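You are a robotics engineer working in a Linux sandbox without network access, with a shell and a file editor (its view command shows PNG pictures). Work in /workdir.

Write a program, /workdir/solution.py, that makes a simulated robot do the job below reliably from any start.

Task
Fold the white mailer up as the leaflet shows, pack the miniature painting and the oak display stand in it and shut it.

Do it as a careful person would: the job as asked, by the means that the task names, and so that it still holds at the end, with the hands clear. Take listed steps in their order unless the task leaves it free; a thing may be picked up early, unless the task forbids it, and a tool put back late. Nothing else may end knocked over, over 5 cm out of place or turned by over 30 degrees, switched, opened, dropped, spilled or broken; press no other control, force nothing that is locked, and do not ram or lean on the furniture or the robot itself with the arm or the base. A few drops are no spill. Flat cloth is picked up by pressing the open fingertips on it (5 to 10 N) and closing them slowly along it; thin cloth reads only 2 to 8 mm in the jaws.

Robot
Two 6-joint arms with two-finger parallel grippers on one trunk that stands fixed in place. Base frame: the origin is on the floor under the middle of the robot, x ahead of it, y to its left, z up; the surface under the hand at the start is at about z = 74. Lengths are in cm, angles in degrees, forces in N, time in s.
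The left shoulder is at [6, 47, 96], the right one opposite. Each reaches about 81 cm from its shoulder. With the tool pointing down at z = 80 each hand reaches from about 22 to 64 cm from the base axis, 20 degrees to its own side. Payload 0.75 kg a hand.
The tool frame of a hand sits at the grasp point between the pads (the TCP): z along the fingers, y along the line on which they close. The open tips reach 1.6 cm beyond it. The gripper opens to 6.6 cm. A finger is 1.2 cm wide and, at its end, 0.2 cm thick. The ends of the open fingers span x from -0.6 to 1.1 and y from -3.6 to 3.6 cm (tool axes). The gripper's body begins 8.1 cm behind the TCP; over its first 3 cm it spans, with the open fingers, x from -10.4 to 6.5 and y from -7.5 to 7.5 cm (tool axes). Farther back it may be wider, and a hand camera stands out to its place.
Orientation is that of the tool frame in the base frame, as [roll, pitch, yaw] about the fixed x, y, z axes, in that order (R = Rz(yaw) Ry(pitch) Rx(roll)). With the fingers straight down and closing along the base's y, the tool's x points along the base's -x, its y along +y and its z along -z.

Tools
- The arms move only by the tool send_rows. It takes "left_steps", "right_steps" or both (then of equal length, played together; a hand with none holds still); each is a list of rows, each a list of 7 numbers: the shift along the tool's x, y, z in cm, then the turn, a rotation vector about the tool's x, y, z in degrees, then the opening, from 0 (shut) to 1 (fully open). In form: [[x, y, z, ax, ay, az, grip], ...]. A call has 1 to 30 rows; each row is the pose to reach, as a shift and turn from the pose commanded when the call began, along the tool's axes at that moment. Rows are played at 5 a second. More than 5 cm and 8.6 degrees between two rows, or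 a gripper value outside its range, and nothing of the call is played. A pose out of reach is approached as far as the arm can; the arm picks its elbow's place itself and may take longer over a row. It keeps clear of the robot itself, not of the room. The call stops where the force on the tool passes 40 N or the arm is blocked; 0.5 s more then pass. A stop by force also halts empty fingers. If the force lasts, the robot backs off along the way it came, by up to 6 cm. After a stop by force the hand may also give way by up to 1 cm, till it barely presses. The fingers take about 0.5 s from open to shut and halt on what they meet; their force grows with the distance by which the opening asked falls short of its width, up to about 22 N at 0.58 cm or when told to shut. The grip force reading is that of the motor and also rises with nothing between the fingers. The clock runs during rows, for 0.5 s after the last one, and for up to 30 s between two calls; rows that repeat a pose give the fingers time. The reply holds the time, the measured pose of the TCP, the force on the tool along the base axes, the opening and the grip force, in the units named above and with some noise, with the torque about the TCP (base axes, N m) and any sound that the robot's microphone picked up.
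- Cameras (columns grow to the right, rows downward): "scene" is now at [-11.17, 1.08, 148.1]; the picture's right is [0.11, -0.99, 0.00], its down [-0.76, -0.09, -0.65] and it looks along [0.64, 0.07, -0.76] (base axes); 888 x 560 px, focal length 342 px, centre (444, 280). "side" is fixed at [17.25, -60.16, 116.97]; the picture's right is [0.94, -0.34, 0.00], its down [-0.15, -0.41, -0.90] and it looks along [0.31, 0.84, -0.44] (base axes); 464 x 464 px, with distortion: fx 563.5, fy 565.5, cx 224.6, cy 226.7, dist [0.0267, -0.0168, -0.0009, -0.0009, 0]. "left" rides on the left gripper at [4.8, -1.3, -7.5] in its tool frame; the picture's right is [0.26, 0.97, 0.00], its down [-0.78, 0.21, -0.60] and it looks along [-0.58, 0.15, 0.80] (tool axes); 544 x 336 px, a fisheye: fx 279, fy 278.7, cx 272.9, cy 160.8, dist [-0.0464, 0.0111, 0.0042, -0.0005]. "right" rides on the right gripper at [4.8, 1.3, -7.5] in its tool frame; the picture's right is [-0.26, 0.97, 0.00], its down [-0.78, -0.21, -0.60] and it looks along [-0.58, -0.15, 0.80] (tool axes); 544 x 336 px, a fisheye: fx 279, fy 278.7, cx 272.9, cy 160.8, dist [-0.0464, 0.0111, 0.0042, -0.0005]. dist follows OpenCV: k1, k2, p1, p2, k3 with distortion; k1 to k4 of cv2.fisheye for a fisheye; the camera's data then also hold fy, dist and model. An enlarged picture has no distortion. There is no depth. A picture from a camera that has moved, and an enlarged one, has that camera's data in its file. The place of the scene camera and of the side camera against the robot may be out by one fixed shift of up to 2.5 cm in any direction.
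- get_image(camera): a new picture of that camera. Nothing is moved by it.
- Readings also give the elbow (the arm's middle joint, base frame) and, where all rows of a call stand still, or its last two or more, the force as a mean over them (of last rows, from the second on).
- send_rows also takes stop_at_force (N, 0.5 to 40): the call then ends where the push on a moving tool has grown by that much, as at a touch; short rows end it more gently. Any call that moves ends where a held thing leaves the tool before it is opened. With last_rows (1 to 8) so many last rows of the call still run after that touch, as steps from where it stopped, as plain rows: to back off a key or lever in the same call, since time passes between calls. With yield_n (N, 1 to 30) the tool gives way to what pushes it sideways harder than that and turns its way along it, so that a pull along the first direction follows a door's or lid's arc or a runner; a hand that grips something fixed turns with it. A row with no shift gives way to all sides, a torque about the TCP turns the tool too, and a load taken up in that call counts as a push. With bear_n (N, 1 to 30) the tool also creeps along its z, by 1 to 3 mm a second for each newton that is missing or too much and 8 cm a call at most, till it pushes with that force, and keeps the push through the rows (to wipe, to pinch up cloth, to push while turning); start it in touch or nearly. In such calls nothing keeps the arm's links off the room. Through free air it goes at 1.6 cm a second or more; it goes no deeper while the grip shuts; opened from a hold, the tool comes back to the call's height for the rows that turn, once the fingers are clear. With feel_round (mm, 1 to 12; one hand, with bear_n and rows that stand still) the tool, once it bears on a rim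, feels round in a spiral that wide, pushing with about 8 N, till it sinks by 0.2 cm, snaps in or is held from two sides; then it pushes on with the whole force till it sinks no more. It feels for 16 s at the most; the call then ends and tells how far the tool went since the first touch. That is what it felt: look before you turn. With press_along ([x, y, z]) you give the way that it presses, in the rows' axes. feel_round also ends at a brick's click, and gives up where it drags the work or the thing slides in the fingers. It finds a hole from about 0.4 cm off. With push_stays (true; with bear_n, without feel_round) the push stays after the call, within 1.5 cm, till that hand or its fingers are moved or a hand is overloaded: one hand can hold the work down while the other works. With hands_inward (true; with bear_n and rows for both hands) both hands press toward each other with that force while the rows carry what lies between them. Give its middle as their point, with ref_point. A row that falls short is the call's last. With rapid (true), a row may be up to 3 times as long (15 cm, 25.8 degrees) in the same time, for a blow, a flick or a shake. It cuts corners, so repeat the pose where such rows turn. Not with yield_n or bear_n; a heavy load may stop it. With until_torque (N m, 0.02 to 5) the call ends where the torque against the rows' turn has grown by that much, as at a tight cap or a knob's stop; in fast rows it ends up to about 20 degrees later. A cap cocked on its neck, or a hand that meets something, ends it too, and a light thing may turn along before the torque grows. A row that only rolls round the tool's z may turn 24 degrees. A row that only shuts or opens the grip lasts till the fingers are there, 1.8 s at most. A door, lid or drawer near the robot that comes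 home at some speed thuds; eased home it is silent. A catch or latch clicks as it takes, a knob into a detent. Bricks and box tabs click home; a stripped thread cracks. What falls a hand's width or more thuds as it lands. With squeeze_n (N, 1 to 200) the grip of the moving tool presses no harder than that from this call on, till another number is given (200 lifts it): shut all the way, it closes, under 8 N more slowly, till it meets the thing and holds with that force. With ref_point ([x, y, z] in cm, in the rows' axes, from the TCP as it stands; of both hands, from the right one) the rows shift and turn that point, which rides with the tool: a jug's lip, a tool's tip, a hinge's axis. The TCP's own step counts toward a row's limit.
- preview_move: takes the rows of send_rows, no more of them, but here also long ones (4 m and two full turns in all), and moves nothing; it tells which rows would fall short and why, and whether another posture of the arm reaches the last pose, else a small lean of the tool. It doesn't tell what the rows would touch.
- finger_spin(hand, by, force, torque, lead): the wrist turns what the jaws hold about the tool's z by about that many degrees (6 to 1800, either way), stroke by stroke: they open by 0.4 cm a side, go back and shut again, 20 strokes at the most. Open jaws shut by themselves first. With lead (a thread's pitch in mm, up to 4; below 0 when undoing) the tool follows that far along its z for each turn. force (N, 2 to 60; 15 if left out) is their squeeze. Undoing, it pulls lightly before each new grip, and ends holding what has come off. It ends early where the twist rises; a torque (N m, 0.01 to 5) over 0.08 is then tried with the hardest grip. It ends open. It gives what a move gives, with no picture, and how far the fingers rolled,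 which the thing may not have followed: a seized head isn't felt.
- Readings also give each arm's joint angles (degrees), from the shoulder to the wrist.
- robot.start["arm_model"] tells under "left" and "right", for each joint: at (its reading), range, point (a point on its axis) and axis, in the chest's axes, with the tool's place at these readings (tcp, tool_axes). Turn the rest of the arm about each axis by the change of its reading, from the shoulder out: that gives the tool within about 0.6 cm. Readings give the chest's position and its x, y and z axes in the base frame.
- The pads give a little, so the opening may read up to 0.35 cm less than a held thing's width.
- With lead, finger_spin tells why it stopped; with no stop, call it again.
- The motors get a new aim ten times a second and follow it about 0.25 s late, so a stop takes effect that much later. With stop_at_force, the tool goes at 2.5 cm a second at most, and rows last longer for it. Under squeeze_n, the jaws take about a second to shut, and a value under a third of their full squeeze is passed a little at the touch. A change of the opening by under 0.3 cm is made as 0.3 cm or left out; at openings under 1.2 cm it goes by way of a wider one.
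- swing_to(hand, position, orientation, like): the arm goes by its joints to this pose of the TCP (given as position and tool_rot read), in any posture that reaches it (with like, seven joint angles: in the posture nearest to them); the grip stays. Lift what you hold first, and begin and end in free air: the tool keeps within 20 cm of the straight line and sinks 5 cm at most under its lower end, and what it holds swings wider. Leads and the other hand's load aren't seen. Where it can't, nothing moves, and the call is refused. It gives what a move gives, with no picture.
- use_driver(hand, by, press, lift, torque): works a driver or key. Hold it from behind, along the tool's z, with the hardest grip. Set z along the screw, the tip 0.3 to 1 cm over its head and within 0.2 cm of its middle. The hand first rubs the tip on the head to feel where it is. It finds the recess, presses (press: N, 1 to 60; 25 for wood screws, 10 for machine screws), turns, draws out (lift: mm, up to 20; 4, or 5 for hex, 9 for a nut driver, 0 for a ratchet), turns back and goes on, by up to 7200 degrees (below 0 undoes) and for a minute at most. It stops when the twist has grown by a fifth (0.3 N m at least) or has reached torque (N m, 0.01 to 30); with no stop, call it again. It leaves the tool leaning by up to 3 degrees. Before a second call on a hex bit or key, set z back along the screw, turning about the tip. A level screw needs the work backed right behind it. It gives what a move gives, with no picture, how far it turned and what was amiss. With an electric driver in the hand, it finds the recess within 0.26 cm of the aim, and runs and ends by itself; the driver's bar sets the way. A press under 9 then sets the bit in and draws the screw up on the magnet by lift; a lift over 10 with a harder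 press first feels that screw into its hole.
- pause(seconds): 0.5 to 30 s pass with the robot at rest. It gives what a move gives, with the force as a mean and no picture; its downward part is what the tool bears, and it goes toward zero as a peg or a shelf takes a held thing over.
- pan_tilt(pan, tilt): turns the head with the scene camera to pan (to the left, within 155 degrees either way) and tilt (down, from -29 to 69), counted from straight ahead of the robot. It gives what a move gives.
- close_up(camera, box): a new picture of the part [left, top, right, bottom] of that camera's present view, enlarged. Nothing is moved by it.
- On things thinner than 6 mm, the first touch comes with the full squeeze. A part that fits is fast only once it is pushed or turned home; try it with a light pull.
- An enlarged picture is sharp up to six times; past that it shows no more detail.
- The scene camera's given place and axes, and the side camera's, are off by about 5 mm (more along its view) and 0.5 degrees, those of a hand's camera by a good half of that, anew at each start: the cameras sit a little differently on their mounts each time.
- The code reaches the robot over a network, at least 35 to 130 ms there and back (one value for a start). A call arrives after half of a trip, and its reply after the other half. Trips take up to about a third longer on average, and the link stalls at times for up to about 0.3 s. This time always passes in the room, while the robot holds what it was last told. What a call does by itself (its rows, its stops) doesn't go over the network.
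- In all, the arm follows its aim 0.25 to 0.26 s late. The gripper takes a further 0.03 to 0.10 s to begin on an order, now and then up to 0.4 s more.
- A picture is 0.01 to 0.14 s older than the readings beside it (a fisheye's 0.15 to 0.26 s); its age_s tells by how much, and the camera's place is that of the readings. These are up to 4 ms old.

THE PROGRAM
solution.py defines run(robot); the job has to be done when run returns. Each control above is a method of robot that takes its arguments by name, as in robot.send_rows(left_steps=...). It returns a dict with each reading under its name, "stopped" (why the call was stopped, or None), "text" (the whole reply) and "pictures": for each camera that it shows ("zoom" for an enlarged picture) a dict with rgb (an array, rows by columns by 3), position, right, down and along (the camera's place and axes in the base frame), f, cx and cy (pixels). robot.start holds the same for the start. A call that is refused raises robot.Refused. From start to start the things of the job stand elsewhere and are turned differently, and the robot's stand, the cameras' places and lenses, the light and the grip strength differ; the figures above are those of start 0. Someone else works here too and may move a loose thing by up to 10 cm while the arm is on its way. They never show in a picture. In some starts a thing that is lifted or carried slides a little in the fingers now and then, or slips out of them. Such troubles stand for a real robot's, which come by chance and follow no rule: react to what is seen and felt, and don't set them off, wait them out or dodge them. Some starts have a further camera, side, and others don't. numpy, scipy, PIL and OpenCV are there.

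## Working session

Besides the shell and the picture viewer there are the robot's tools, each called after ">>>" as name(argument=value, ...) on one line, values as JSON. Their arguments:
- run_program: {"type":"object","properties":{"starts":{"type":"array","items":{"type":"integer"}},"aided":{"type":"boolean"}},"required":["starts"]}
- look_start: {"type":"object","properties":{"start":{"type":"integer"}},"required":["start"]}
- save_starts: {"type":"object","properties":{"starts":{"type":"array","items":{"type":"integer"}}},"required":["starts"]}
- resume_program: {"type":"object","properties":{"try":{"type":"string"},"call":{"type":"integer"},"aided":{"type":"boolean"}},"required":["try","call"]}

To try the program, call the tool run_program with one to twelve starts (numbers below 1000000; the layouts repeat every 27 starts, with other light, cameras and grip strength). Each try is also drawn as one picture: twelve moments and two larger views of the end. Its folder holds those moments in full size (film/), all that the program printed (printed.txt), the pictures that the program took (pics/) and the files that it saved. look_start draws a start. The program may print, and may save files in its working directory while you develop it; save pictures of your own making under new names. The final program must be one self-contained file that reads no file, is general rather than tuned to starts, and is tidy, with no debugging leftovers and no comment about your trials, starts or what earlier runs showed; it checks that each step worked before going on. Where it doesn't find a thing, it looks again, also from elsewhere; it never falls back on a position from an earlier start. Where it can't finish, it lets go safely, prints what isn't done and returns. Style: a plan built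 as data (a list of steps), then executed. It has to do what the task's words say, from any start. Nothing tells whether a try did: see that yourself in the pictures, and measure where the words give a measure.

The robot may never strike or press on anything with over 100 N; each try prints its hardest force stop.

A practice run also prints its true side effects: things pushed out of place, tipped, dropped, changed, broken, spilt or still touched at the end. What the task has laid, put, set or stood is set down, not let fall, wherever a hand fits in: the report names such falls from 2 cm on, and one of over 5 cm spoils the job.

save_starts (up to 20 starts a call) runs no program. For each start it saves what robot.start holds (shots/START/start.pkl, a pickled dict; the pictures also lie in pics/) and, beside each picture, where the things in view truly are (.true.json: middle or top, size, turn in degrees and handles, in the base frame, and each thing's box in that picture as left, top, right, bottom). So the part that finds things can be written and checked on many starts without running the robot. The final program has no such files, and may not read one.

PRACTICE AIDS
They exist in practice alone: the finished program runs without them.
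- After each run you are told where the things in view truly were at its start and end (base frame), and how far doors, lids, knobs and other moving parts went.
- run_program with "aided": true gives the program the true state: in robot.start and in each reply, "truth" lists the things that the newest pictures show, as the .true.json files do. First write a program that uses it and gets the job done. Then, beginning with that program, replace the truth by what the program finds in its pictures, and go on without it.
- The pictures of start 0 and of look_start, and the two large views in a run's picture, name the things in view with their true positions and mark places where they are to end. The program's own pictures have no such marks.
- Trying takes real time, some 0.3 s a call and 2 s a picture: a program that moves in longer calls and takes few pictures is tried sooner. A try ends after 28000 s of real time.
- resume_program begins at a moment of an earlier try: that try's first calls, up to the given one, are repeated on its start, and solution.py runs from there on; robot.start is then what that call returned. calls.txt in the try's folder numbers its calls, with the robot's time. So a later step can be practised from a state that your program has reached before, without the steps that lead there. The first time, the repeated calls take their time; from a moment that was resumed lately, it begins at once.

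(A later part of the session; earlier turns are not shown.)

```bash
cd /workdir; cat dev/job.py
```

```text
# ---------------------------------------------------------------- the job
CAMERA = [f'cam {k}' for k in ('x', 'y', 'z', 'rx', 'ry', 'rz')]
PLACE = ('x', 'y', 'yaw')
SIDE = {'left': -1, 'right': 1}
OTHER = {'left': 'right', 'right': 'left'}
X, Y = np.eye(3)[:2]
HINGE, WALL = 5.65, 5.9
SPRING = 0.015                                                        # N cm per degree, for each cm of a crease
LENGTH = {name: np.ptp(OUTLINES[name]@np.abs(out[::-1])) for name, (_, _, out, _) in PANELS.items()}


def lean(to_x, to_y, x):
    """Tool axes for a hand whose wrist leans by these angles toward the mailer's X and Y."""
    return frame([-np.tan(np.radians(to_x)), -np.tan(np.radians(to_y)), -1], x)


def pose(s, outward, backward, spin):
    """Tool axes for a hand that leans toward side s and toward the lid; spin turns the tool's x from that side toward the lid."""
    z = lean(s*outward, backward, X)[:, 2]
    return turn(np.degrees(np.arccos(-z[2]))*unit(np.cross(-UP, z)+1e-9))@frame(-UP, [s*cosd(spin), sind(spin), 0])


class Eyes(Rig):
    """Learns the mailer's place and the errors of arms and cameras from every picture, by a Kalman filter."""
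    PARTS = {'left': slice(3, 15), 'right': slice(15, 27), 'scene': slice(27, 33)}
    PIVOT = np.array([35, 5, TABLE])

    def __init__(self, robot):
        super().__init__(robot)
        self.state = {}
        self.scene = robot.get_image(camera='scene')['pictures']['scene']
        self.mounts = {camera: np.zeros(6) for camera in self.PARTS}
        self.doubt = np.diag(np.array([2, 2, 2]+[0.8, 0.8, 0.8, 2.5, 0.8, 3, 0.08, 0.08, 0.1, 0.35, 0.35, 0.35]*2+[1.3, 1.3, 2, 0.6, 0.6, 0.6])**2)

    @property
    def axes(self):
        return rot('z', self.state['yaw'])

    @property
    def origin(self):
        return np.array([self.state['x'], self.state['y'], TABLE])

    def disturbed(self, moved, turned):
        self.doubt[:3, :3] += np.diag([moved, moved, turned])**2

    def find_mounts(self):
        for hand, arm in self.arms.items():
            p, R = arm.read()
            found = fit_fingers(View(self.robot.get_image(camera=hand)['pictures'][hand]), p, R, arm.gap)
            self.mounts[hand][:3] = R.T@[found['state'][k] for k in CAMERA[:3]]

    def close_up(self, at, half):
        u, v = View(self.scene).pixels(at); wide = half*self.scene['f']/np.linalg.norm(at-self.scene['position'])
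        return self.robot.close_up(camera='scene', box=[int(u-wide), int(v-0.63*wide), int(u+wide), int(v+0.63*wide)])['pictures']['zoom']

    def view(self, camera, picture):
        """The picture as from the camera's true place, and how that place depends on the filter's values."""
        slope = np.zeros((6, len(self.doubt))); mount = self.mounts[camera]
        if camera == 'scene':
            view = View(picture, self.PIVOT, mount[:3], turn(mount[3:])); slope[:, self.PARTS[camera]] = np.eye(6)
        else:
            arm = self.arms[camera]; p0, R0 = arm.read(); p, R, points, axes = chain(camera, arm.joints()+arm.offset)
            view = View(picture, p0+R0@TIP, p-p0+(R-R0)@TIP+R@mount[:3], R@turn(mount[3:])@R0.T)
            slope[:, self.PARTS[camera]] = np.block([[np.radians(np.cross(axes, view.pivot-points)).T, R, 0*R], [axes.T, 0*R, R]])
        slope[0, 0] = slope[1, 1] = slope[5, 2] = -1; slope[:3, 2] = np.radians(np.cross(view.pivot-self.origin, UP))
        return view, slope

    def look(self, camera, **creases):
        """Finds the mailer in a new picture; creases names the angles to be measured, and how far each may be off."""
        picture = self.close_up(self.origin+self.axes@[0, 5, 3], 33) if camera == 'scene' else self.robot.get_image(camera=camera)['pictures'][camera]
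        view, slope = self.view(camera, picture)
        moved, _, turned = np.sqrt(np.diag(self.doubt)[:3]); before = np.array([self.state[k] for k in PLACE])
        if moved > 0.6:
            self.state = fit(view, self.state, dict(x=moved, y=moved, yaw=turned), (3, 2, 1.5, 1))['state']; view, slope = self.view(camera, picture)
        expected = slope@self.doubt@slope.T+np.diag([0.02]*3+[0.03]*3 if camera == 'scene' else [0.07]*3+[0.18]*3)**2
        spread = np.minimum(2*np.sqrt(np.diag(expected)), [1.5]*3+[4]*3)
        found = fit(view, self.state, {**dict(zip(CAMERA, spread)), **creases}, (2, 1.4)*bool(spread[3:5].max() > 2)+(1., 0.5, 0.25, 0.12))
        error = np.array([found['state'].pop(k) for k in CAMERA]); self.state = found['state']
        gain = self.doubt@slope.T@np.linalg.inv(expected+found['doubt'][:6, :6]); change = gain@(error+slope[:, :3]@([self.state[k] for k in PLACE]-before))
        self.doubt = self.doubt-gain@slope@self.doubt
        self.state.update(zip(PLACE, before+change[:3]))
        for name, part in self.PARTS.items():
            self.mounts[name] += change[part][-6:]
        for hand, arm in self.arms.items():
            arm.offset = arm.offset+change[self.PARTS[hand]][:6]
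        seen(self, camera, error, creases, found)
        if camera == 'scene' and found['on'].sum() < 0.15*found['vis'].sum():
            raise Failed('the mailer is not where it was')
        return found


class Job(Eyes):
    def aim(self, at, R, gap=OPEN, side=0, push=0., bite=0.):
        """An aim given in the mailer's frame; push is downward."""
        return Aim(self.origin+self.axes@np.array(at, float), self.axes@R, gap, side, -push*UP, bite)

    def act(self, ways, **options):
        stopped = self.move(ways, **options)
        if stopped:
            raise Failed(stopped)

    def rise(self, *hands, height=14.):
        ways = {}
        for hand in hands:
            aim = self.arms[hand].aim
            ways[hand] = [replace(aim, push=np.zeros(3)), replace(aim, at=np.array([*aim.at[:2], max(aim.at[2], TABLE+height)]), push=np.zeros(3))]
        self.move(ways, step=3.)

    def aside(self, *hands):
        self.travel({hand: Aim(np.array([36, -29.*SIDE[hand]+2, TABLE+19]), frame([0, 0.3*SIDE[hand], -1], [-1, -SIDE[hand], 0])) for hand in hands})

    def hold(self, hand, at, R, push=15.):
        """Presses the blank down with shut fingers."""
        self.travel({hand: self.aim([*at, 9], R, 0)})
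        self.move({hand: self.aim([*at, 1.2], R, 0)}, free=True)
        self.act({hand: [self.aim([*at, THICK], R, 0), self.aim([*at, THICK], R, 0, push=push)]}, step=0.5)

    def calibrate(self):
        self.look('scene')
        for hand in HANDS:
            s = SIDE[hand]
            for ahead, forward, outward, spin in ((0, 0, 15, 0), (4, -35, 15, 50), (0, 30, 30, -50), (6, -15, 45, 0)):
                R = frame([-np.tan(np.radians(forward)), s*np.tan(np.radians(outward)), -1], rot('z', spin)@[-0.5, -s, 0])
                self.travel({hand: Aim(self.origin+[ahead, -s*10, 10], R)}); self.look(hand)
            self.aside(hand)

    def drag(self, x, y, yaw, reach=12.5):
        def both(z, push=0.):
            return {hand: self.aim([SIDE[hand]*reach, 0, z], lean(SIDE[hand]*12, 0, SIDE[hand]*X), 0, push=push) for hand in HANDS}
        self.travel(both(3)); self.act(both(THICK), step=0.7); self.act(both(THICK, 7))
        self.state.update(x=x, y=y, yaw=yaw)
        self.act(both(THICK, 7), step=0.8, spin=3); self.act(both(THICK)); self.move(both(5)); self.disturbed(1.5, 6)

    def straddle(self, hand, name, crease, out, length, x, goal):
        """Lifts a flap off the table: one finger stands just inside its crease, the other grips its edge, and the hand rolls."""
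        arm = self.arms[hand]; out = np.array(out, float); R = frame(-UP, x); side = -int(np.sign(R[:, 1]@out)); wide = min(OPEN, length+0.8)
        axis = np.cross(out, UP); level = -np.degrees(0.37/wide)

        def at(roll, z=THICK, gap=wide, **more):
            return self.aim(np.array([*crease, z])-0.35*out, turn(roll*axis)@R, gap, side, **more)
        self.travel({hand: at(level, 7)}); self.move({hand: at(level, 3)}, free=True); self.disturbed(0.3, 1); self.look(hand, **{name: 5})
        self.move({hand: at(level, 1.2)}, step=0.7, free=True)
        self.act({hand: at(level)}, step=0.3); rep(self, 'down', hand)
        for _ in range(6):
            angle = self.state.get(name, 0.); grip = 0.2+length*cosd(angle); push = 12 if angle < 15 else 6
            self.act({hand: at(level, push=push)})
            self.move({hand: at(level, gap=grip, bite=1.5 if angle < 30 else 0.8, push=push)}, squeeze_n=10, hold=2); rep(self, 'close', hand)
            while angle >= 30 and grip > THICK and not self.gripping(hand):
                grip = max(THICK, min(grip, arm.gap)-0.6); angle = np.degrees(np.arccos((grip-THICK)/length))
                self.move({hand: at(level, gap=grip, bite=0.8, push=push)}, hold=1); rep(self, 'more', hand)
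            pinched = arm.gap < 1; angle = 90 if pinched else angle; roll = min(goal-angle, 52)+level*(not pinched)
            grips = (THICK, THICK) if pinched else (grip-0.1, grip-0.4)
            stopped = self.move({hand: [at(roll*f, gap=gap, bite=1.5, push=push) for f, gap in zip((0.5, 1), grips)]}, spin=3, squeeze_n=20 if pinched else 10); rep(self, 'roll', hand)
            held = not stopped and self.last[hand+'_gripper_force'] > 3; reached = angle+roll-level
            if held and pinched:
                self.last = self.robot.pause(seconds=30); rep(self, 'held', hand)
                self.move({hand: at(-5, gap=THICK, bite=1.5, push=push)}); self.move({hand: at(-5, gap=2.5, push=3)}, hold=1); rep(self, 'back', hand)
            else:
                self.act({hand: [replace(at(0, push=3), R=arm.aim.R), at(level, push=3)]}); rep(self, 'back', hand)
            if held:
                self.state[name] = (0.59 if pinched else 0.45)*reached
                if reached > goal-8:
                    break

    def gripping(self, hand):
        return self.last[hand+'_gripper_force'] > 6.5

    def lift_side(self, hand):
        s = SIDE[hand]
        self.straddle(hand, f'{hand} inner', (s*15.92, 0), s*X, 5.48, Y, 53); self.rise(hand, height=8); self.aside(hand)

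    def lift_wing(self, hand='left'):
        s = SIDE[hand]
        self.straddle(hand, f'{hand} wing', (s*8.18, 17.6), s*X, 4.92, Y, 40); self.rise(hand, height=8)

    def lift_front(self, hand='left', along=4.):
        self.straddle(hand, 'front', (along, -HINGE), -Y, WALL, -X, 138); self.rise(hand, height=10)

    def against(self, name, angle, spot, R, gap=0., side=0, off=0., force=0., face=-1, **creases):
        """The aim that puts a finger on a panel's outer face, the fingertip over spot, when the panel is folded to angle."""
        axes, origin = placed({**self.state, name: angle, **creases})[name]
        aim = Aim(origin+axes@[*spot, 0], self.axes@R, gap, side, -face*force*axes[:, 2])
        points = (aim.outline()-origin)@axes
        depth = np.max(-face*points[over(name, points), 2], initial=0)
        return replace(aim, at=aim.at+face*axes[:, 2]*(depth+THICK/2+off))

    def arc(self, name, keys, start, end, **more):
        """Aims that take a panel from one angle to another. keys has, for some angles, the spot to push on and the tool's axes."""
        angles = [k[0] for k in keys]; aims = []; rest = self.state.get(name, 0.); _, crease, out, _ = PANELS[name]
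        for angle in np.linspace(start, end, int(abs(end-start)/6)+2):
            at = np.interp(angle, angles, range(len(keys))); i = min(int(at), len(keys)-2); (_, a, A), (_, b, B) = keys[i:i+2]
            spot = np.array(a)+(at-i)*(np.array(b)-a); R = A@turn((at-i)*rotvec(A.T@B))
            force = SPRING*LENGTH[name]*np.clip(min(angle-rest, angle/2), 0, None)/((spot-crease)@out)
            aims.append(replace(self.against(name, angle, spot, R, force=force, **more), note={name: angle}))
        return aims

    def firm(self, hand, tolerance=0.1):
        """Pushes on till the hand is where it was aimed."""
        arm = self.arms[hand]; goal = arm.aim; way = unit(goal.push)
        for _ in range(3):
            short = (goal.at-arm.now().tip(goal.side))@way
            if short > tolerance:
                self.act({hand: replace(arm.aim, at=arm.aim.at+short*way)})
        return (goal.at-arm.now().tip(goal.side))@way

    def fold(self, hand, name, keys, angle, wait, approach, **more):
        """Over-folds a panel with a fingertip, and lets it spring back."""
        rest = self.state.get(name, 0.); path = self.arc(name, keys, rest-3, angle, **more)
        self.travel({hand: [replace(path[0], at=path[0].at+self.axes@v) for v in approach[:1]]})
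        self.move({hand: [replace(path[0], at=path[0].at+self.axes@v) for v in approach[1:]]}, free=True); rep(self, 'near', hand)
        self.act({hand: path}, step=1.); rep(self, 'over', hand)
        self.firm(hand); rep(self, 'firm', hand, OTHER[hand])
        if wait:
            self.last = self.robot.pause(seconds=wait)
        self.state[name] = rest = max(rest, angle*(0.52+0.08*np.sqrt(wait/30)))
        path = self.arc(name, keys, angle, rest-12, **more)
        self.act({hand: path}, step=1.5); rep(self, 'back', hand)
        return path[-1]

    def track(self, hand, aims):
        """Goes from aim to aim, and takes the miss at each into account for the next."""
        arm = self.arms[hand]; miss = np.zeros(3)
        for aim in aims:
            self.act({hand: replace(aim, at=aim.at+miss)}, step=0.6)
            miss += np.clip(0.7*(aim.at-arm.now().tip(aim.side)), -0.3, 0.3); rep(self, 'track', hand)

    def raise_back(self, angle=98, wait=20):
        self.hold('right', (2, -1.6), pose(1, 4, -15, 90))
        def fork(twist, back, up=0.7):
            return frame([1, -back, -up], rot('x', twist)@-Y)
        keys = [(18, (-7.3, 14), fork(5, 0)), (40, (-7.3, 13), fork(30, 0.1, 0.6)), (65, (-7.3, 12.5), fork(55, 0.15, 0.5)), (100, (-7.3, 12.4), fork(80, 0.05, 0.45))]
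        R = fork(0, 0); side = -int(np.sign(R[2, 1])); hand = 'left'
        under = [self.aim([x, 14.6, z], R, OPEN, side) for x, z in ((-15, 5), (-15, 1.5), (-14, 0.7), (-12.3, 0.45), (-10.5, 0.35), (-8.9, 0.3), (-8.7, 1.5), (-7.3, 2.2))]
        self.travel({hand: under[0]}); self.look(hand); self.move({hand: under[1]}, free=True); self.track(hand, under[2:])
        self.act({hand: self.arc('back', keys, 20, 60, gap=OPEN, side=side)}, step=1.); rep(self, 'half', hand)
        self.act({hand: self.arc('back', keys, 60, angle, gap=OPEN, side=side)}, step=1.); self.firm(hand); rep(self, 'over', hand, 'right')
        self.last = self.robot.pause(seconds=wait); self.state['back'] = 0.55*angle
        path = self.arc('back', keys, angle, 45, gap=OPEN, side=side)
        self.act({hand: path+[replace(path[-1], at=path[-1].at+self.axes@[-9, 0.5, 4])]}); rep(self, 'out', hand)
        self.rise(*HANDS); self.aside(*HANDS); self.disturbed(0.7, 3); self.look('scene', back=12, lid=8, **{'left back ear': 6, 'left wing': 8})

    def lid_grip(self, back, lid, gap, out=0., **more):
        """The left hand on the lid's faces, from the side."""
        axes, origin = placed({**self.state, 'back': back, 'lid': lid})['lid']; R = axes@frame([cosd(33), -sind(33), 0], Y)
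        return Aim(origin+axes@[-6.8, 15.3, 0]-out*R[:, 2], R, gap, note=dict(back=back, lid=lid), **more)

    def fold_back(self, angle=143, wait=30):
        start, lid = self.state['back'], self.state.get('lid', 0.)
        def swing(a, b):
            return [self.lid_grip(t, np.interp(t, [85, 112], [0, -7]), THICK, bite=1.5, push=np.interp(t, [85, 105, 130], [0, 1, 1])*np.array([0, 0, -3.])) for t in np.linspace(a, b, int(abs(b-a)/6)+2)]
        self.hold('right', (1, -1.2), pose(1, 3, -21, 90))
        self.travel({'left': self.lid_grip(start, lid, 5.5, 9)}); self.move({'left': self.lid_grip(start, lid, 5.5)}, free=True); rep(self, 'in', 'left')
        self.act({'left': self.lid_grip(start, lid, THICK, bite=1.5)}, squeeze_n=22, hold=3); rep(self, 'pinch', 'left')
        self.act({'left': swing(start, 112)}); rep(self, 'half', 'left', 'right')
        hold = self.arms['right'].aim; free = replace(hold, push=np.zeros(3))
        self.act({'right': [free, replace(free, at=free.at+self.axes@[0.5, -2.5, 7.5]), replace(free, at=free.at+self.axes@[22, -5, 11])]}, step=3.); rep(self, 'left', 'left')
        self.act({'left': swing(112, angle)}); rep(self, 'over', 'left')
        self.last = self.robot.pause(seconds=wait); rep(self, 'held', 'left')
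        self.act({'left': swing(angle, 83)}); rep(self, 'back', 'left'); self.state.update(back=82, lid=-3)
        self.move({'left': [self.lid_grip(83, 0, 5.5), self.lid_grip(83, 0, 5.5), self.lid_grip(83, 0, 5.5, 9)]})
        self.aside(*HANDS); self.disturbed(1, 3)
        self.look('scene', back=8, lid=8, front=4, **{'left back ear': 8, 'right back ear': 8, 'left wing': 8})

    def steady(self, hand):
        s = SIDE[hand]
        self.hold(hand, (s*3.6, -2.2), pose(s, 17, -3, 180), 12)

    def fold_ears(self, hand, angle=140, wait=30):
        s = SIDE[hand]; self.steady(OTHER[hand])
        for end, e, tools in (('back', 1, [(50, -13, -88), (43, -22, -90), (47, -28, -100)]), ('front', -1, [(42, -5, 0), (45, -7, 0), (45, -8, 0)])):
            keys = [(a, (s*13., e*8.3), pose(s, *tool)) for a, tool in zip((0, 70, 140), tools)]
            last = self.fold(hand, f'{hand} {end} ear', keys, angle, wait, [(s*6, e*1.5, 8), (s*4, e*1.5, 3), (0, e*1.2, 0)])
            self.move({hand: [replace(last, at=last.at+self.axes@v) for v in ([s*2, 0, 1], [s*6, 0, 7])]})
        self.rise(*HANDS); self.aside(*HANDS); self.disturbed(0.7, 3)
        self.look('scene', front=4, back=4, lid=4, **{f'{hand} front ear': 10, f'{hand} back ear': 10})

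    def brace(self, hand):
        """Lays the open fingers across the two ears of a side and presses these down, which sets the front and the back wall upright."""
        s = SIDE[hand]; R = rot('z', -s*8)@pose(s, 58, 0, 0)

        def over_ears(top, gap, push=0.):
            return self.aim(np.array([s*9.2, 0, top])+1.4*R[:, 2]-0.8*R[:, 0], R, gap, push=push)
        self.travel({hand: over_ears(10, 6)}); self.move({hand: over_ears(6.6, 6)}, free=True); rep(self, 'above', hand)
        self.act({hand: over_ears(5.95, 6, 6)}, step=0.3); rep(self, 'on', hand)
        self.act({hand: [over_ears(top, gap, 7) for top, gap in zip(np.linspace(5.8, 5, 6), np.linspace(5.4, 2.3, 6))]}, squeeze_n=15); rep(self, 'shut', hand)
        self.act({hand: over_ears(5, 2.3, 14)}); self.state.update(front=92, back=92); rep(self, 'braced', hand)

    def clamp(self, hand):
        """Holds the box by its front wall, which this sets upright."""
        s = SIDE[hand]; R = pose(s, 16, 0, 180)
        self.travel({hand: self.aim([s*3.5, -6.5, 10], R, 4.5)}); self.move({hand: self.aim([s*3.5, -6.5, 1.8], R, 4.5)}, free=True)
        self.act({hand: [self.aim([s*3.5, -HINGE, 1.8], R, 2.), self.aim([s*3.5, -HINGE, 1.8], R, THICK, bite=1.5)]}, squeeze_n=22, hold=3); self.state['front'] = 90
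        self.act({hand: self.aim([s*3.5, -HINGE, 1.8], R, THICK, bite=1.5, push=10)}); rep(self, 'clamp', hand)

    def unclamp(self, hand):
        aim = replace(self.arms[hand].aim, push=np.zeros(3))
        self.move({hand: [aim, replace(aim, gap=3., bite=0.)]}, hold=2)

    def side_path(self, hand, shapes, y=-1.8):
        """Aims for a fingertip on the inner wall. A shape holds the three creases' angles, the hand's lean, the tip's distance from
        the inner crease, its push inward and down, and the room that the other finger leaves behind the outer wall."""
        s = SIDE[hand]; aims = []
        for i in np.arange(0, len(shapes)-0.9, 1/3):
            outer, top, inner, tilt, reach, inward, down, spare = (np.interp(i, range(len(shapes)), v) for v in np.array(shapes, float).T)
            R = pose(s, tilt, np.interp(tilt, [8, 30], [-24, -10]), -90); side = int(np.sign(-s*R[0, 1])); shape = {f'{hand} outer': outer, f'{hand} top': top}
            aim = self.against(f'{hand} inner', inner, (s*(15.92+reach), y), R, side=side, **shape)
            axes, origin = placed({**self.state, **shape})[f'{hand} outer']
            span = np.max(side*(aim.at-origin-np.array([[s*15.22, 0, -THICK/2], [s*13, 0, -THICK/2]])@axes.T)@aim.R[:, 1])
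            aims.append(replace(aim, at=np.array([*aim.at[:2], max(aim.at[2], TABLE+0.9)]), gap=0. if np.isnan(spare) else float(np.clip(span+spare, 3*(outer < 89), OPEN)),
                                push=self.axes@[-s*inward, 0, -down], note={**shape, f'{hand} inner': inner}))
        return aims

    def raise_side(self, hand):
        s = SIDE[hand]; shut = np.nan
        path = self.side_path(hand, [(0, 0, 18, 38, 5., 0, 0, shut), (8, 6, 36, 38, 4.4, 1, 0, shut), (29, 9, 42, 38, 4., 1, 0, shut), (57, 10, 44, 38, 4., 1, 0, shut), (88, 10, 42, 38, 4.2, 1.5, 0, shut)])
        self.travel({hand: replace(path[0], at=path[0].at+self.axes@[s*2, 0, 6])}); self.move({hand: replace(path[0], at=path[0].at+self.axes@[s*1.5, 0, 0])}, free=True)
        for a in range(0, 12, 3):
            self.act({hand: path[a:a+4]}, step=1.); rep(self, f'up {a}', hand)
        self.act({hand: [replace(a, at=a.at+self.axes@[s*k/6, 0, k/5]) for k, a in enumerate(path[:4:-1])]+[replace(path[5], at=path[5].at+self.axes@[s*4, 0, 1])]}); rep(self, 'off', hand)
        self.state.update({f'{hand} outer': 45, f'{hand} top': 1, f'{hand} inner': 24})

    def wall_grip(self, hand, gap, z=1.5, **more):
        s = SIDE[hand]
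        return self.aim([s*8.97, -1.2, z], pose(s, 0, -23, -90), gap, **more)

    def fold_side(self, hand):
        s = SIDE[hand]
        path = self.side_path(hand, [(38, 1, 24, 52, 1.5, 0, 0, 1), (65, 4, 28, 42, 1.5, 1, 0, 1), (90, 5, 30, 32, 1.5, 2, 1, 1), (91, 15, 52, 26, 1.5, 7, 4, 1), (91, 45, 55, 20, 1.8, 6, 6, 0.8),
                                     (91, 72, 58, 14, 2.4, 3, 6, 0.5), (90, 88, 58, 8, 3.5, 0, 4, 0.3), (90, 92, 62, 2, 5., 0, 2, 0.2)], y=-1.2)
        self.travel({hand: replace(path[0], at=path[0].at+self.axes@[s*2, 0, 0])})
        for a, b in zip((0, 13, 16, 19), (13, 16, 19, 22)):
            self.act({hand: path[a:b]}, step=1., squeeze_n=12); rep(self, f'side {b}', hand)
        self.state.update({f'{hand} {k}': 90 for k in ('outer', 'top', 'inner')})
        for z in (1.5, 1.7, 1.9):
            self.act({hand: replace(self.wall_grip(hand, 0.9, z, bite=1.), side=0)}, hold=3, squeeze_n=22); rep(self, 'squeeze', hand)
            if self.arms[hand].gap < 1.05:
                break
        self.act({hand: self.wall_grip(hand, 0.9, z-0.4, bite=1., push=8)}, hold=1); rep(self, 'down', hand)

    def pull_back_wall(self, hand):
        """Sets the back wall upright by its ear."""
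        s = SIDE[hand]; R = pose(s, 3, -28, -90)
        self.travel({hand: self.aim([s*9.3, 1, 10], R, 4.)}); self.move({hand: [self.aim([s*9.3, 2.4, 7], R, 4.), self.aim([s*9.3, 2.4, 3.6], R, 4.)]}, free=True); rep(self, 'in', hand)
        self.act({hand: self.aim([s*9.1, 2.4, 3.6], R, THICK, bite=1.5)}, squeeze_n=22, hold=3); rep(self, 'pinch', hand)
        self.act({hand: self.aim([s*9.1, 1.6, 2.5], rot('x', 10)@R, THICK, bite=1.5, push=8)}, step=0.3); self.state['back'] = 90; rep(self, 'pulled', hand)

    def leave_side(self, hand):
        s = SIDE[hand]; grip = self.wall_grip(hand, 2.5)
        self.move({hand: [replace(self.arms[hand].aim, push=np.zeros(3)), grip]}, hold=1); rep(self, 'open', hand)
        wide = replace(grip, gap=OPEN, at=grip.at+self.axes@[s*0.5, -1.3, 3])
        self.act({hand: [wide, replace(wide, at=wide.at-7*wide.R[:, 2]+self.axes@[s*1.5, 0, 0])]}); rep(self, 'out', hand)

    def press_top(self, hand, y=1.):
        """One finger stands behind the outer wall; the other lies on the wall's top and presses it down."""
        s = SIDE[hand]; R = pose(s, 60, -10, -90); side = int(np.sign(s*R[0, 1]))

        def behind(x, z, gap, **more):
            return self.aim([s*x, y, z], R, gap, side, **more)
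        self.travel({hand: [behind(17, 9, OPEN), behind(14, 2.8, OPEN)]})
        self.act({hand: [behind(11.3, 2.7, OPEN), behind(9.6, 2.3, OPEN)]}, step=1.); rep(self, 'behind', hand)
        self.act({hand: behind(9.6, 2.3, 4.4)}, squeeze_n=22); rep(self, 'on', hand)
        for push in (8, 14, 20):
            self.act({hand: behind(9.6, 2., 4.1, bite=0.5, push=push)}, hold=1); rep(self, f'press {push}', hand)

    def push_inner(self, hand, y=-2.1):
        """Pushes the lower edge of the far side's inner wall home."""
        s = -SIDE[hand]; far = OTHER[hand]; R = pose(-s, 31, -5, 113); shape = {f'{far} outer': 90, f'{far} top': 85}
        path = [replace(self.against(f'{far} inner', angle, (s*20.3, y), R, force=force, **shape), note={**shape, f'{far} inner': angle}) for angle, force in ((30, 0), (45, 0), (60, 0), (72, 4), (84, 8), (95, 8))]
        self.travel({hand: replace(path[0], at=path[0].at+self.axes@[-s*2, 0, 2])})
        for part in (path[:3], path[3:4], path[4:5], path[5:]):
            self.act({hand: part}, step=0.7); rep(self, 'push', hand, far)
```

```bash
cd /workdir; cat dev/e8.py dev/run.py dev/dbg.py dev/mk.sh; cat dev/mock.py
```

```text
def station(j, *to, **creases):
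    j.drag(*to); j.aside(*HANDS); j.look('scene', **creases)
STEPS = [('begin', begin), ('park', lambda j: park(j, 'right', 'oak display stand', (48, -28))),
         ('drag', lambda j: station(j, 33., 1, -90)),
         ('sideL', lambda j: j.lift_side('left')), ('sideR', lambda j: j.lift_side('right')),
         ('drag2', lambda j: station(j, 33., 9, -65, **{'left inner': 10, 'right inner': 10})),
         ('wing', lambda j: j.lift_wing()),
         ('front', lambda j: (j.lift_front(), j.aside('left'), j.disturbed(0.5, 2), j.look('scene', front=10, **{'left wing': 8}))),
         ('fork', lambda j: j.raise_back()),
         ('drag3', lambda j: station(j, 36.5, 4, -90)),
         ('backover', lambda j: j.fold_back()),
         ('earsR', lambda j: j.fold_ears('right')), ('earsL', lambda j: j.fold_ears('left')),
         ('square', lambda j: None), ('clamp', lambda j: j.clamp('right')),
         ('upL', lambda j: j.raise_side('left')), ('rollL', lambda j: j.fold_side('left')),
         ('pull', lambda j: (j.unclamp('right'), rep(j, 'unclamped', 'right'), j.rise('right', height=10), j.pull_back_wall('right'))),
         ('letgo', lambda j: (j.unclamp('right'), rep(j, 'unclamped', 'right'), j.rise('right', height=10), j.act({'left': j.wall_grip('left', 0.9, bite=1., push=10)}))),
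         ('upR', lambda j: j.raise_side('right')), ('rollR', lambda j: j.fold_side('right')),
         ('seatR', lambda j: (j.leave_side('right'), j.press_top('right'), off_top(j, 'right'))),
         ('outL', lambda j: (j.hold('right', (2.5, -2), pose(1, 18, -7, 113), 12), j.leave_side('left'), j.state.update({'left outer': 55, 'left top': 31, 'left inner': 70}))),
         ('seatL', lambda j: (j.press_top('left'), j.state.update({'left outer': 90, 'left top': 85, 'left inner': 60}), j.rise('right', height=3), j.push_inner('right'))),
         ('free', lambda j: (j.move({'right': replace(j.arms['right'].aim, at=j.arms['right'].aim.at+j.axes@[3, 0, 2], push=np.zeros(3))}), off_top(j, 'left'), j.rise(*HANDS), j.aside(*HANDS), j.disturbed(0.7, 3),
                             j.state.update({'left outer': 90, 'left top': 90, 'left inner': 90}), j.look('scene', front=4, back=4, lid=4))),
         ]
def off_top(j, hand):
    a = replace(j.arms[hand].aim, push=np.zeros(3), bite=0.)
    j.move({hand: [a, replace(a, gap=OPEN, at=a.at+j.axes@[SIDE[hand]*0.5, 0, 0.3]), replace(a, gap=OPEN, at=a.at+j.axes@[SIDE[hand]*6, 0, 3]), replace(a, gap=OPEN, at=a.at+j.axes@[SIDE[hand]*7, -3, 9])]}); rep(j, 'off', hand)

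def run(robot):
    j = Job(robot); done = restore(j) if 'SAVED' in globals() else None
    names = [n for n, _ in STEPS]
    try:
        for name, step in STEPS[names.index(done)+1 if done else 0:]:
            print('==', name); step(j); j.last = robot.pause(seconds=0.5); mark(j, name)
            robot.get_image(camera='scene'); r = robot.pause(seconds=0.5); print('  ', brief(r)); b = thing(r, 'white mailer')
            if b and np.hypot(b['centre'][0]-j.state['x'], b['centre'][1]-j.state['y']) > 1.5: raise Failed('lost')
    except Failed as e:
        print('FAILED', e); zoom(j, j.origin+[0, 0, 4], 22)
    finally: pickle.dump(TRACE, open('trace.pkl', 'wb'))
def sync(j):
    j.robot.get_image(camera='scene'); j.state.update(true_state(j.robot.pause(seconds=0.5)))
def begin(j):
    j.state = true_state(j.robot.start); j.state['x'] += 1; j.state['y'] -= 1; j.find_mounts()
    for h in HANDS: j.rise(h, height=20)
    j.aside(*HANDS); j.calibrate()
def park(j, hand, name, to):
    t = thing(j.robot.start, name); P = np.array([*t['centre'][:2], TABLE]); yaw = (t['yaw']+90) % 180-90; R = rot('z', yaw)@frame(-UP, [-1, 0, 0])
    j.travel({hand: Aim(P+8*UP, R)}); j.act({hand: Aim(P+0.7*UP, R)}); j.act({hand: Aim(P+0.7*UP, R, 4.2, bite=1)}, squeeze_n=12, hold=3); j.rise(hand, height=5)
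    R = frame(-UP, [-1, 0, 0]); P = np.array([*to, TABLE])
    j.act({hand: [Aim(P+5*UP, R, 4.2, bite=1), Aim(P+0.7*UP, R, 4.2, bite=1)]}); j.act({hand: Aim(P+0.7*UP, R)}, hold=1); j.rise(hand)

# ---- debugging aids
import pickle
np.set_printoptions(precision=2, suppress=True, linewidth=200)
SHORT = {'left': 'L', 'right': 'R', 'front': 'f', 'back': 'b', 'ear': 'E', 'wall': '', 'outer': 'out', 'inner': 'in', 'top': 'top', 'lid': 'lid', 'wing': 'W', 'tuck': 'tuck', 'flap': ''}
def angles(reply):
    return {''.join(SHORT[w] for w in t['name'].split()[2:]): t['now'] for t in reply.get('truth', []) if 'now' in t}
def thing(reply, name):
    return next((t for t in reply.get('truth', []) if t['name'] == name), None)
def brief(reply, lim=0.9):
    b = thing(reply, 'white mailer')
    return (f"box {b['centre'][0]},{b['centre'][1]},{b['yaw']:.0f}"+(f" tilt{b['tilt']}" if b['tilt'] else '')+' ' if b else '')+' '.join(f'{k}={v:.0f}' for k, v in sorted(angles(reply).items()) if abs(v) > lim)
def true_state(reply):
    b = thing(reply, 'white mailer'); st = dict(x=b['centre'][0], y=b['centre'][1], yaw=b['yaw'])
    for t in reply.get('truth', []):
        if 'now' in t: st[t['name'][13:].replace('wall top', 'top').replace(' wall', '').replace('lid wing', 'wing').replace(' flap', '')] = t['now']
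    return st
def zoom(job, P, half):
    scene = job.robot.get_image(camera='scene')['pictures']['scene'] if not hasattr(job, '_scene') else job._scene; job._scene = scene
    d = np.array(P)-scene['position']; w = d@scene['along']
    u = scene['cx']+scene['f']*(d@scene['right'])/w; v = scene['cy']+scene['f']*(d@scene['down'])/w
    hw = half*scene['f']/w; hh = hw*560/888
    return job.robot.close_up(camera='scene', box=[int(u-hw), int(v-hh), int(u+hw), int(v+hh)])
TRACE = []
_send = Rig.send
def send(self, rows, **o):
    r = _send(self, rows, **o)
    TRACE.append(({h: a.command for h, a in self.arms.items()}, {k: v for k, v in self.last.items() if k not in ('pictures', 'text')}))
    notes = [l for l in self.last['text'].split('\n') if not l.startswith(('left_', 'right_', 'time', 'chest', 'head', 'left joints', 'right joints')) and 'stops so far' not in l]
    if notes: print('  !', notes)
    return r
Rig.send = send
def rep(job, tag, *hands):
    out = []
    for h in hands:
        a = job.arms[h]; n = a.now(); B = job.axes
        out.append(f"{h[0]}: {B.T@(n.tip(a.aim.side)-job.origin)} miss{np.linalg.norm(n.tip(a.aim.side)-a.aim.at):.1f} gap {a.gap} g{job.last[h+'_gripper_force']:.0f} F{(B.T@a.force).round()}")
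    print(tag, *out, brief(job.last))

CKPT = {}
def mark(job, name):
    CKPT[round(job.last['time'], 1)] = (name, pickle.dumps({k: v for k, v in job.__dict__.items() if k not in ('robot', 'last', 'arms', '_scene', 'scene')}),
        pickle.dumps({h: {k: (v.__dict__ if k == 'aim' else v) for k, v in a.__dict__.items() if k != 'rig'} for h, a in job.arms.items()}))
    pickle.dump(CKPT, open('ckpt.pkl', 'wb'))
def restore(job):
    """Name of the step that was last done, when resumed."""
    if job.last['time'] < 0.05: return None
    t = min(SAVED, key=lambda k: abs(k-job.last['time'])); name, a, b = SAVED[t]; CKPT.update({k: v for k, v in SAVED.items() if k <= t})
    job.__dict__.update(pickle.loads(a))
    for h, d in pickle.loads(b).items(): job.arms[h].__dict__.update({**d, 'aim': Aim(**d['aim'])})
    for a in job.arms.values(): a.command = (*a.command[:2], (a.aim.gap-a.aim.bite)/OPEN if a.aim.gap > a.aim.bite else 0)
    print('resumed after', name, t, job.last['time']); return name
def seen(job, camera, error, creases, found):
    print('look', camera, error, np.array([job.state[k] for k in ('x', 'y', 'yaw')]), ' '.join(f"{k}={job.state[k]:.0f}~{found['error'][k]:.0f}" for k in creases), f"{found['on'].sum()}/{found['vis'].sum()}")
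#!/bin/sh
# mk.sh eN [RUN]: builds solution.py; with RUN embeds that run's checkpoints and lists their call numbers
cd /workdir; cat dev/core.py dev/vis.py dev/job.py dev/dbg.py dev/run.py dev/$1.py > solution.py
[ -n "$2" ] && python3 - $2 <<'P'
import sys,glob,pickle,base64,zlib
d=glob.glob(f'/workdir/runs/{int(sys.argv[1]):03d}_*')[0]; raw=open(d+'/ckpt.pkl','rb').read(); ck=pickle.loads(raw)
open('/workdir/solution.py','a').write(f"\nimport base64, zlib\nSAVED = pickle.loads(zlib.decompress(base64.b64decode({base64.b64encode(zlib.compress(raw))!r})))\n")
calls=[l.split() for l in open(d+'/calls.txt') if l[0].isdigit()]
print(d.split('/')[-1], '; '.join(f"{v[0]}@{min(calls,key=lambda c:abs(float(c[1])-t))[0]}" for t,v in list(ck.items())[-8:]))
P
python3 -m py_compile solution.py
"""mock.py [start] [first step]: runs solution.py on an ideal arm; prints reach, joint margins and clearances per step."""
import sys, pickle, numpy as np
G = {'__name__': 'sol'}; exec(open('/workdir/solution.py').read(), G); G.pop('SAVED', None); globals().update({k: v for k, v in G.items() if not k.startswith('__')})
def boxpts(x, y, b, d=1.0):
    g = np.stack(np.meshgrid(*[np.linspace(u, v, max(2, int(abs(v-u)/d)+1)) for u, v in (x, y, b)]), -1).reshape(-1, 3); g[:, 2] = 1.62-g[:, 2]; return g
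def body(h, gap):
    f = []
    for b in np.arange(2., 8.9, 0.5):
        c = min(b, 5.7)
        for s in (-1, 1): f += [(x, s*(gap/2+y), 1.62-b) for x in np.linspace(-0.19-0.32*c, 0.85+0.19*c, 4) for y in (0.08*c, 0.1+0.45*c)]
    return dict(finger=np.array(f), rail=boxpts((-3.2, 3.2), (-7.5, 7.5), (8.8, 11.8)), d405=boxpts((-10.4, -3), (-2.5, 2.5), (11, 15.5)),
                cam=boxpts((3, 6.5), (-3, .5) if h == 'left' else (-.5, 3), (9, 11)), wrist=boxpts((-2.8, 2.8), (-2.8, 2.8), (11.8, 24), 1.4))
def panel_dist(P, state, names, pl):
    best = (99, names[0])
    for n, (R, p) in pl.items():
        if n not in names: continue
        b = (P-p)@R; poly = OUTLINES[n].astype(np.float32); dd = np.hypot(b[:, 2], np.linalg.norm(np.maximum(0, np.maximum(poly.min(0)-b[:, :2], b[:, :2]-poly.max(0))), axis=1)); near = np.argsort(dd)[:12]; near = near[dd[near] < 2]
        for v in b[near]:
            d = np.hypot(max(0, -cv2.pointPolygonTest(poly, (float(v[0]), float(v[1])), True)), v[2])-0.15
            if d < best[0]: best = (d, n)
    return best
class Mock:
    Refused = Exception
    def __init__(s, st):
        s.start = st; s.t = 0; s.pose = {h: (np.array(st[h+'_position']), rpy(st[h+'_tool_rot'])) for h in HANDS}; s.gap = dict.fromkeys(HANDS, 6.6)
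        s.q = {h: np.delete(np.array(st[h+'_joint angles'], float), 2) for h in HANDS}; s.worst = {}; s.job = None
    def reply(s):
        r = dict(time=s.t, stopped=None, text='', pictures={})
        for h in HANDS:
            r.update({h+'_position': s.pose[h][0], h+'_tool_rot': Rot.from_matrix(s.pose[h][1]).as_euler('xyz', degrees=True), h+'_finger_gap': s.gap[h], h+'_joint angles': np.insert(s.q[h], 2, 0), h+'_contact_force': [0, 0, 0], h+'_gripper_force': 5})
        return r
    def note(s, key, v, what=''):
        if v < s.worst.get(key, (1e9,))[0]: s.worst[key] = (v, f'{what}@{s.job.axes.T@(s.pose[s.h][0]+s.pose[s.h][1]@TIP-s.job.origin).round(0)}'.replace(' ', '') if 0 else f'{what}@'+','.join(f'{c:.0f}' for c in s.job.axes.T@(s.pose[s.h][0]+s.pose[s.h][1]@TIP-s.job.origin)))
    def check(s, hands):
        pl = placed(s.job.state); hands = HANDS
        pts = {h: {k: v@s.pose[h][1].T+s.pose[h][0] for k, v in body(h, s.gap[h]).items()} for h in HANDS}
        for h in HANDS:
            j = chain(h, s.q[h])[2]; line = np.concatenate([np.linspace(j[1], j[2], 12), np.linspace(j[2], j[3], 14)])
            pts[h]['arm'] = (line[:, None]+3.5*np.array([[1, 0, 0], [-1, 0, 0], [0, 1, 0], [0, -1, 0], [0, 0, 1], [0, 0, -1]])).reshape(-1, 3)[24:]
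        for h in hands:
            s.h = h; q = s.q[h]; m = np.minimum(q-LOW, HIGH-q); s.note(h[0]+' limit', m.min(), f'j{m.argmin()}'); s.note(h[0]+' q4', abs(q[4]))
            s.note(h[0]+' stretch', 60.6-np.linalg.norm(chain(h, q)[2][3]-SHOULDER[h]))
            for k, P in pts[h].items():
                if k != 'finger': s.note(h[0]+' table', P[:, 2].min()-74, k)
                s.note(h[0]+' plate', np.hypot(np.maximum(P[:, 0]-17, 0), np.maximum(P[:, 2]-83.3, 0)).min(), k)
                s.note(h[0]+' counter', np.hypot(np.maximum(P[:, 1]+38, 0), np.maximum(P[:, 2]-91, 0)).min(), k)
                s.note(h[0]+' leaflet', 62-P[:, 0].max(), k)
                for n in PANELS:
                    d, n = panel_dist(P, s.job.state, [n], pl); s.note(h[0]+' '+n.replace(' ', '_')+(' fcard' if k == 'finger' else ' card'), d, k)
        from scipy.spatial import cKDTree
        A, B = (np.concatenate(list(pts[h].values())) for h in HANDS); s.note('hands', cKDTree(A).query(B)[0].min())
    def send_rows(s, left_steps=None, right_steps=None, **o):
        st = {h: (r, *s.pose[h]) for h, r in (('left', left_steps), ('right', right_steps)) if r}
        n = len(next(iter(st.values()))[0])
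        for i in range(n):
            for h, (r, p, R) in st.items():
                s.pose[h] = (p+R@r[i][:3], R@turn(r[i][3:6])); s.q[h] = ik(h, *s.pose[h], s.q[h]); s.gap[h] = s.job.arms[h].aim.gap if 0 else max(r[i][6]*6.6, 0)
            keep = dict(s.job.state)
            for h in st:
                tip = s.pose[h][0]+s.pose[h][1]@TIP; a = min(NOTED[h], key=lambda a: np.linalg.norm(a.tip()-tip))
                if a.note and np.linalg.norm(a.tip()-tip) < 0.5: s.job.state.update({k: max(v, keep.get(k, 0)) if PANELS[k][0] else v for k, v in a.note.items()})
            if s.on and (i % 2 or i == n-1): s.check(list(st))
            s.job.state = keep
        s.t += n*0.2+0.5; return s.reply()
    def get_image(s, camera): return s.start
    def pause(s, seconds): s.t += seconds; return s.reply()
st = pickle.load(open(f'/workdir/shots/{sys.argv[1]}/start.pkl', 'rb'))
import json; st['truth'] = json.load(open(f'/workdir/shots/{sys.argv[1]}/pics/000_scene.true.json'))
if isinstance(st['truth'], dict): st['truth'] = next(v for v in st['truth'].values() if isinstance(v, list))
G['SAG'][:] = 0; G['LAG'][:] = 0; G['STIFF'][:] = 1e9
for k in ('rep', 'zoom', 'sync'): G[k] = lambda *a, **k: None
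J = G['Job']; J.look = J.find_mounts = lambda *a, **k: None; J.disturbed = J.look; G['Rig'].send = G['_send']
NOTED = {}; _rows = G['Arm'].rows
def rows(self, aims): NOTED[self.name] = aims; return _rows(self, aims)
G['Arm'].rows = rows
m = Mock(st); j = m.job = J(m); m.on = False; LIM = {'limit': 8, 'q4': 15, 'stretch': 4.5, 'table': 1.2, 'plate': 1.5, 'counter': 2, 'leaflet': 2, 'card': 0.9, 'fcard': 0.1, 'hands': 2.5}
MOVING = G.get('MOVING', {})
for name, step in G['STEPS']:
    m.on = m.on or len(sys.argv) < 3 or name == sys.argv[2]; m.worst = {}; m.moving = MOVING.get(name, ())
    try: step(j)
    except Failed as e:
        import traceback; print('FAILED', name, e, [f'{f.name}:{f.lineno}' for f in traceback.extract_tb(e.__traceback__)][1:-1]); break
    finally:
        if m.on: print(f'{name} t={m.t:.0f}:', '; '.join(f'{k} {v:.1f} {w}' for k, (v, w) in m.worst.items() if v < LIM[k.split()[-1]]))
```

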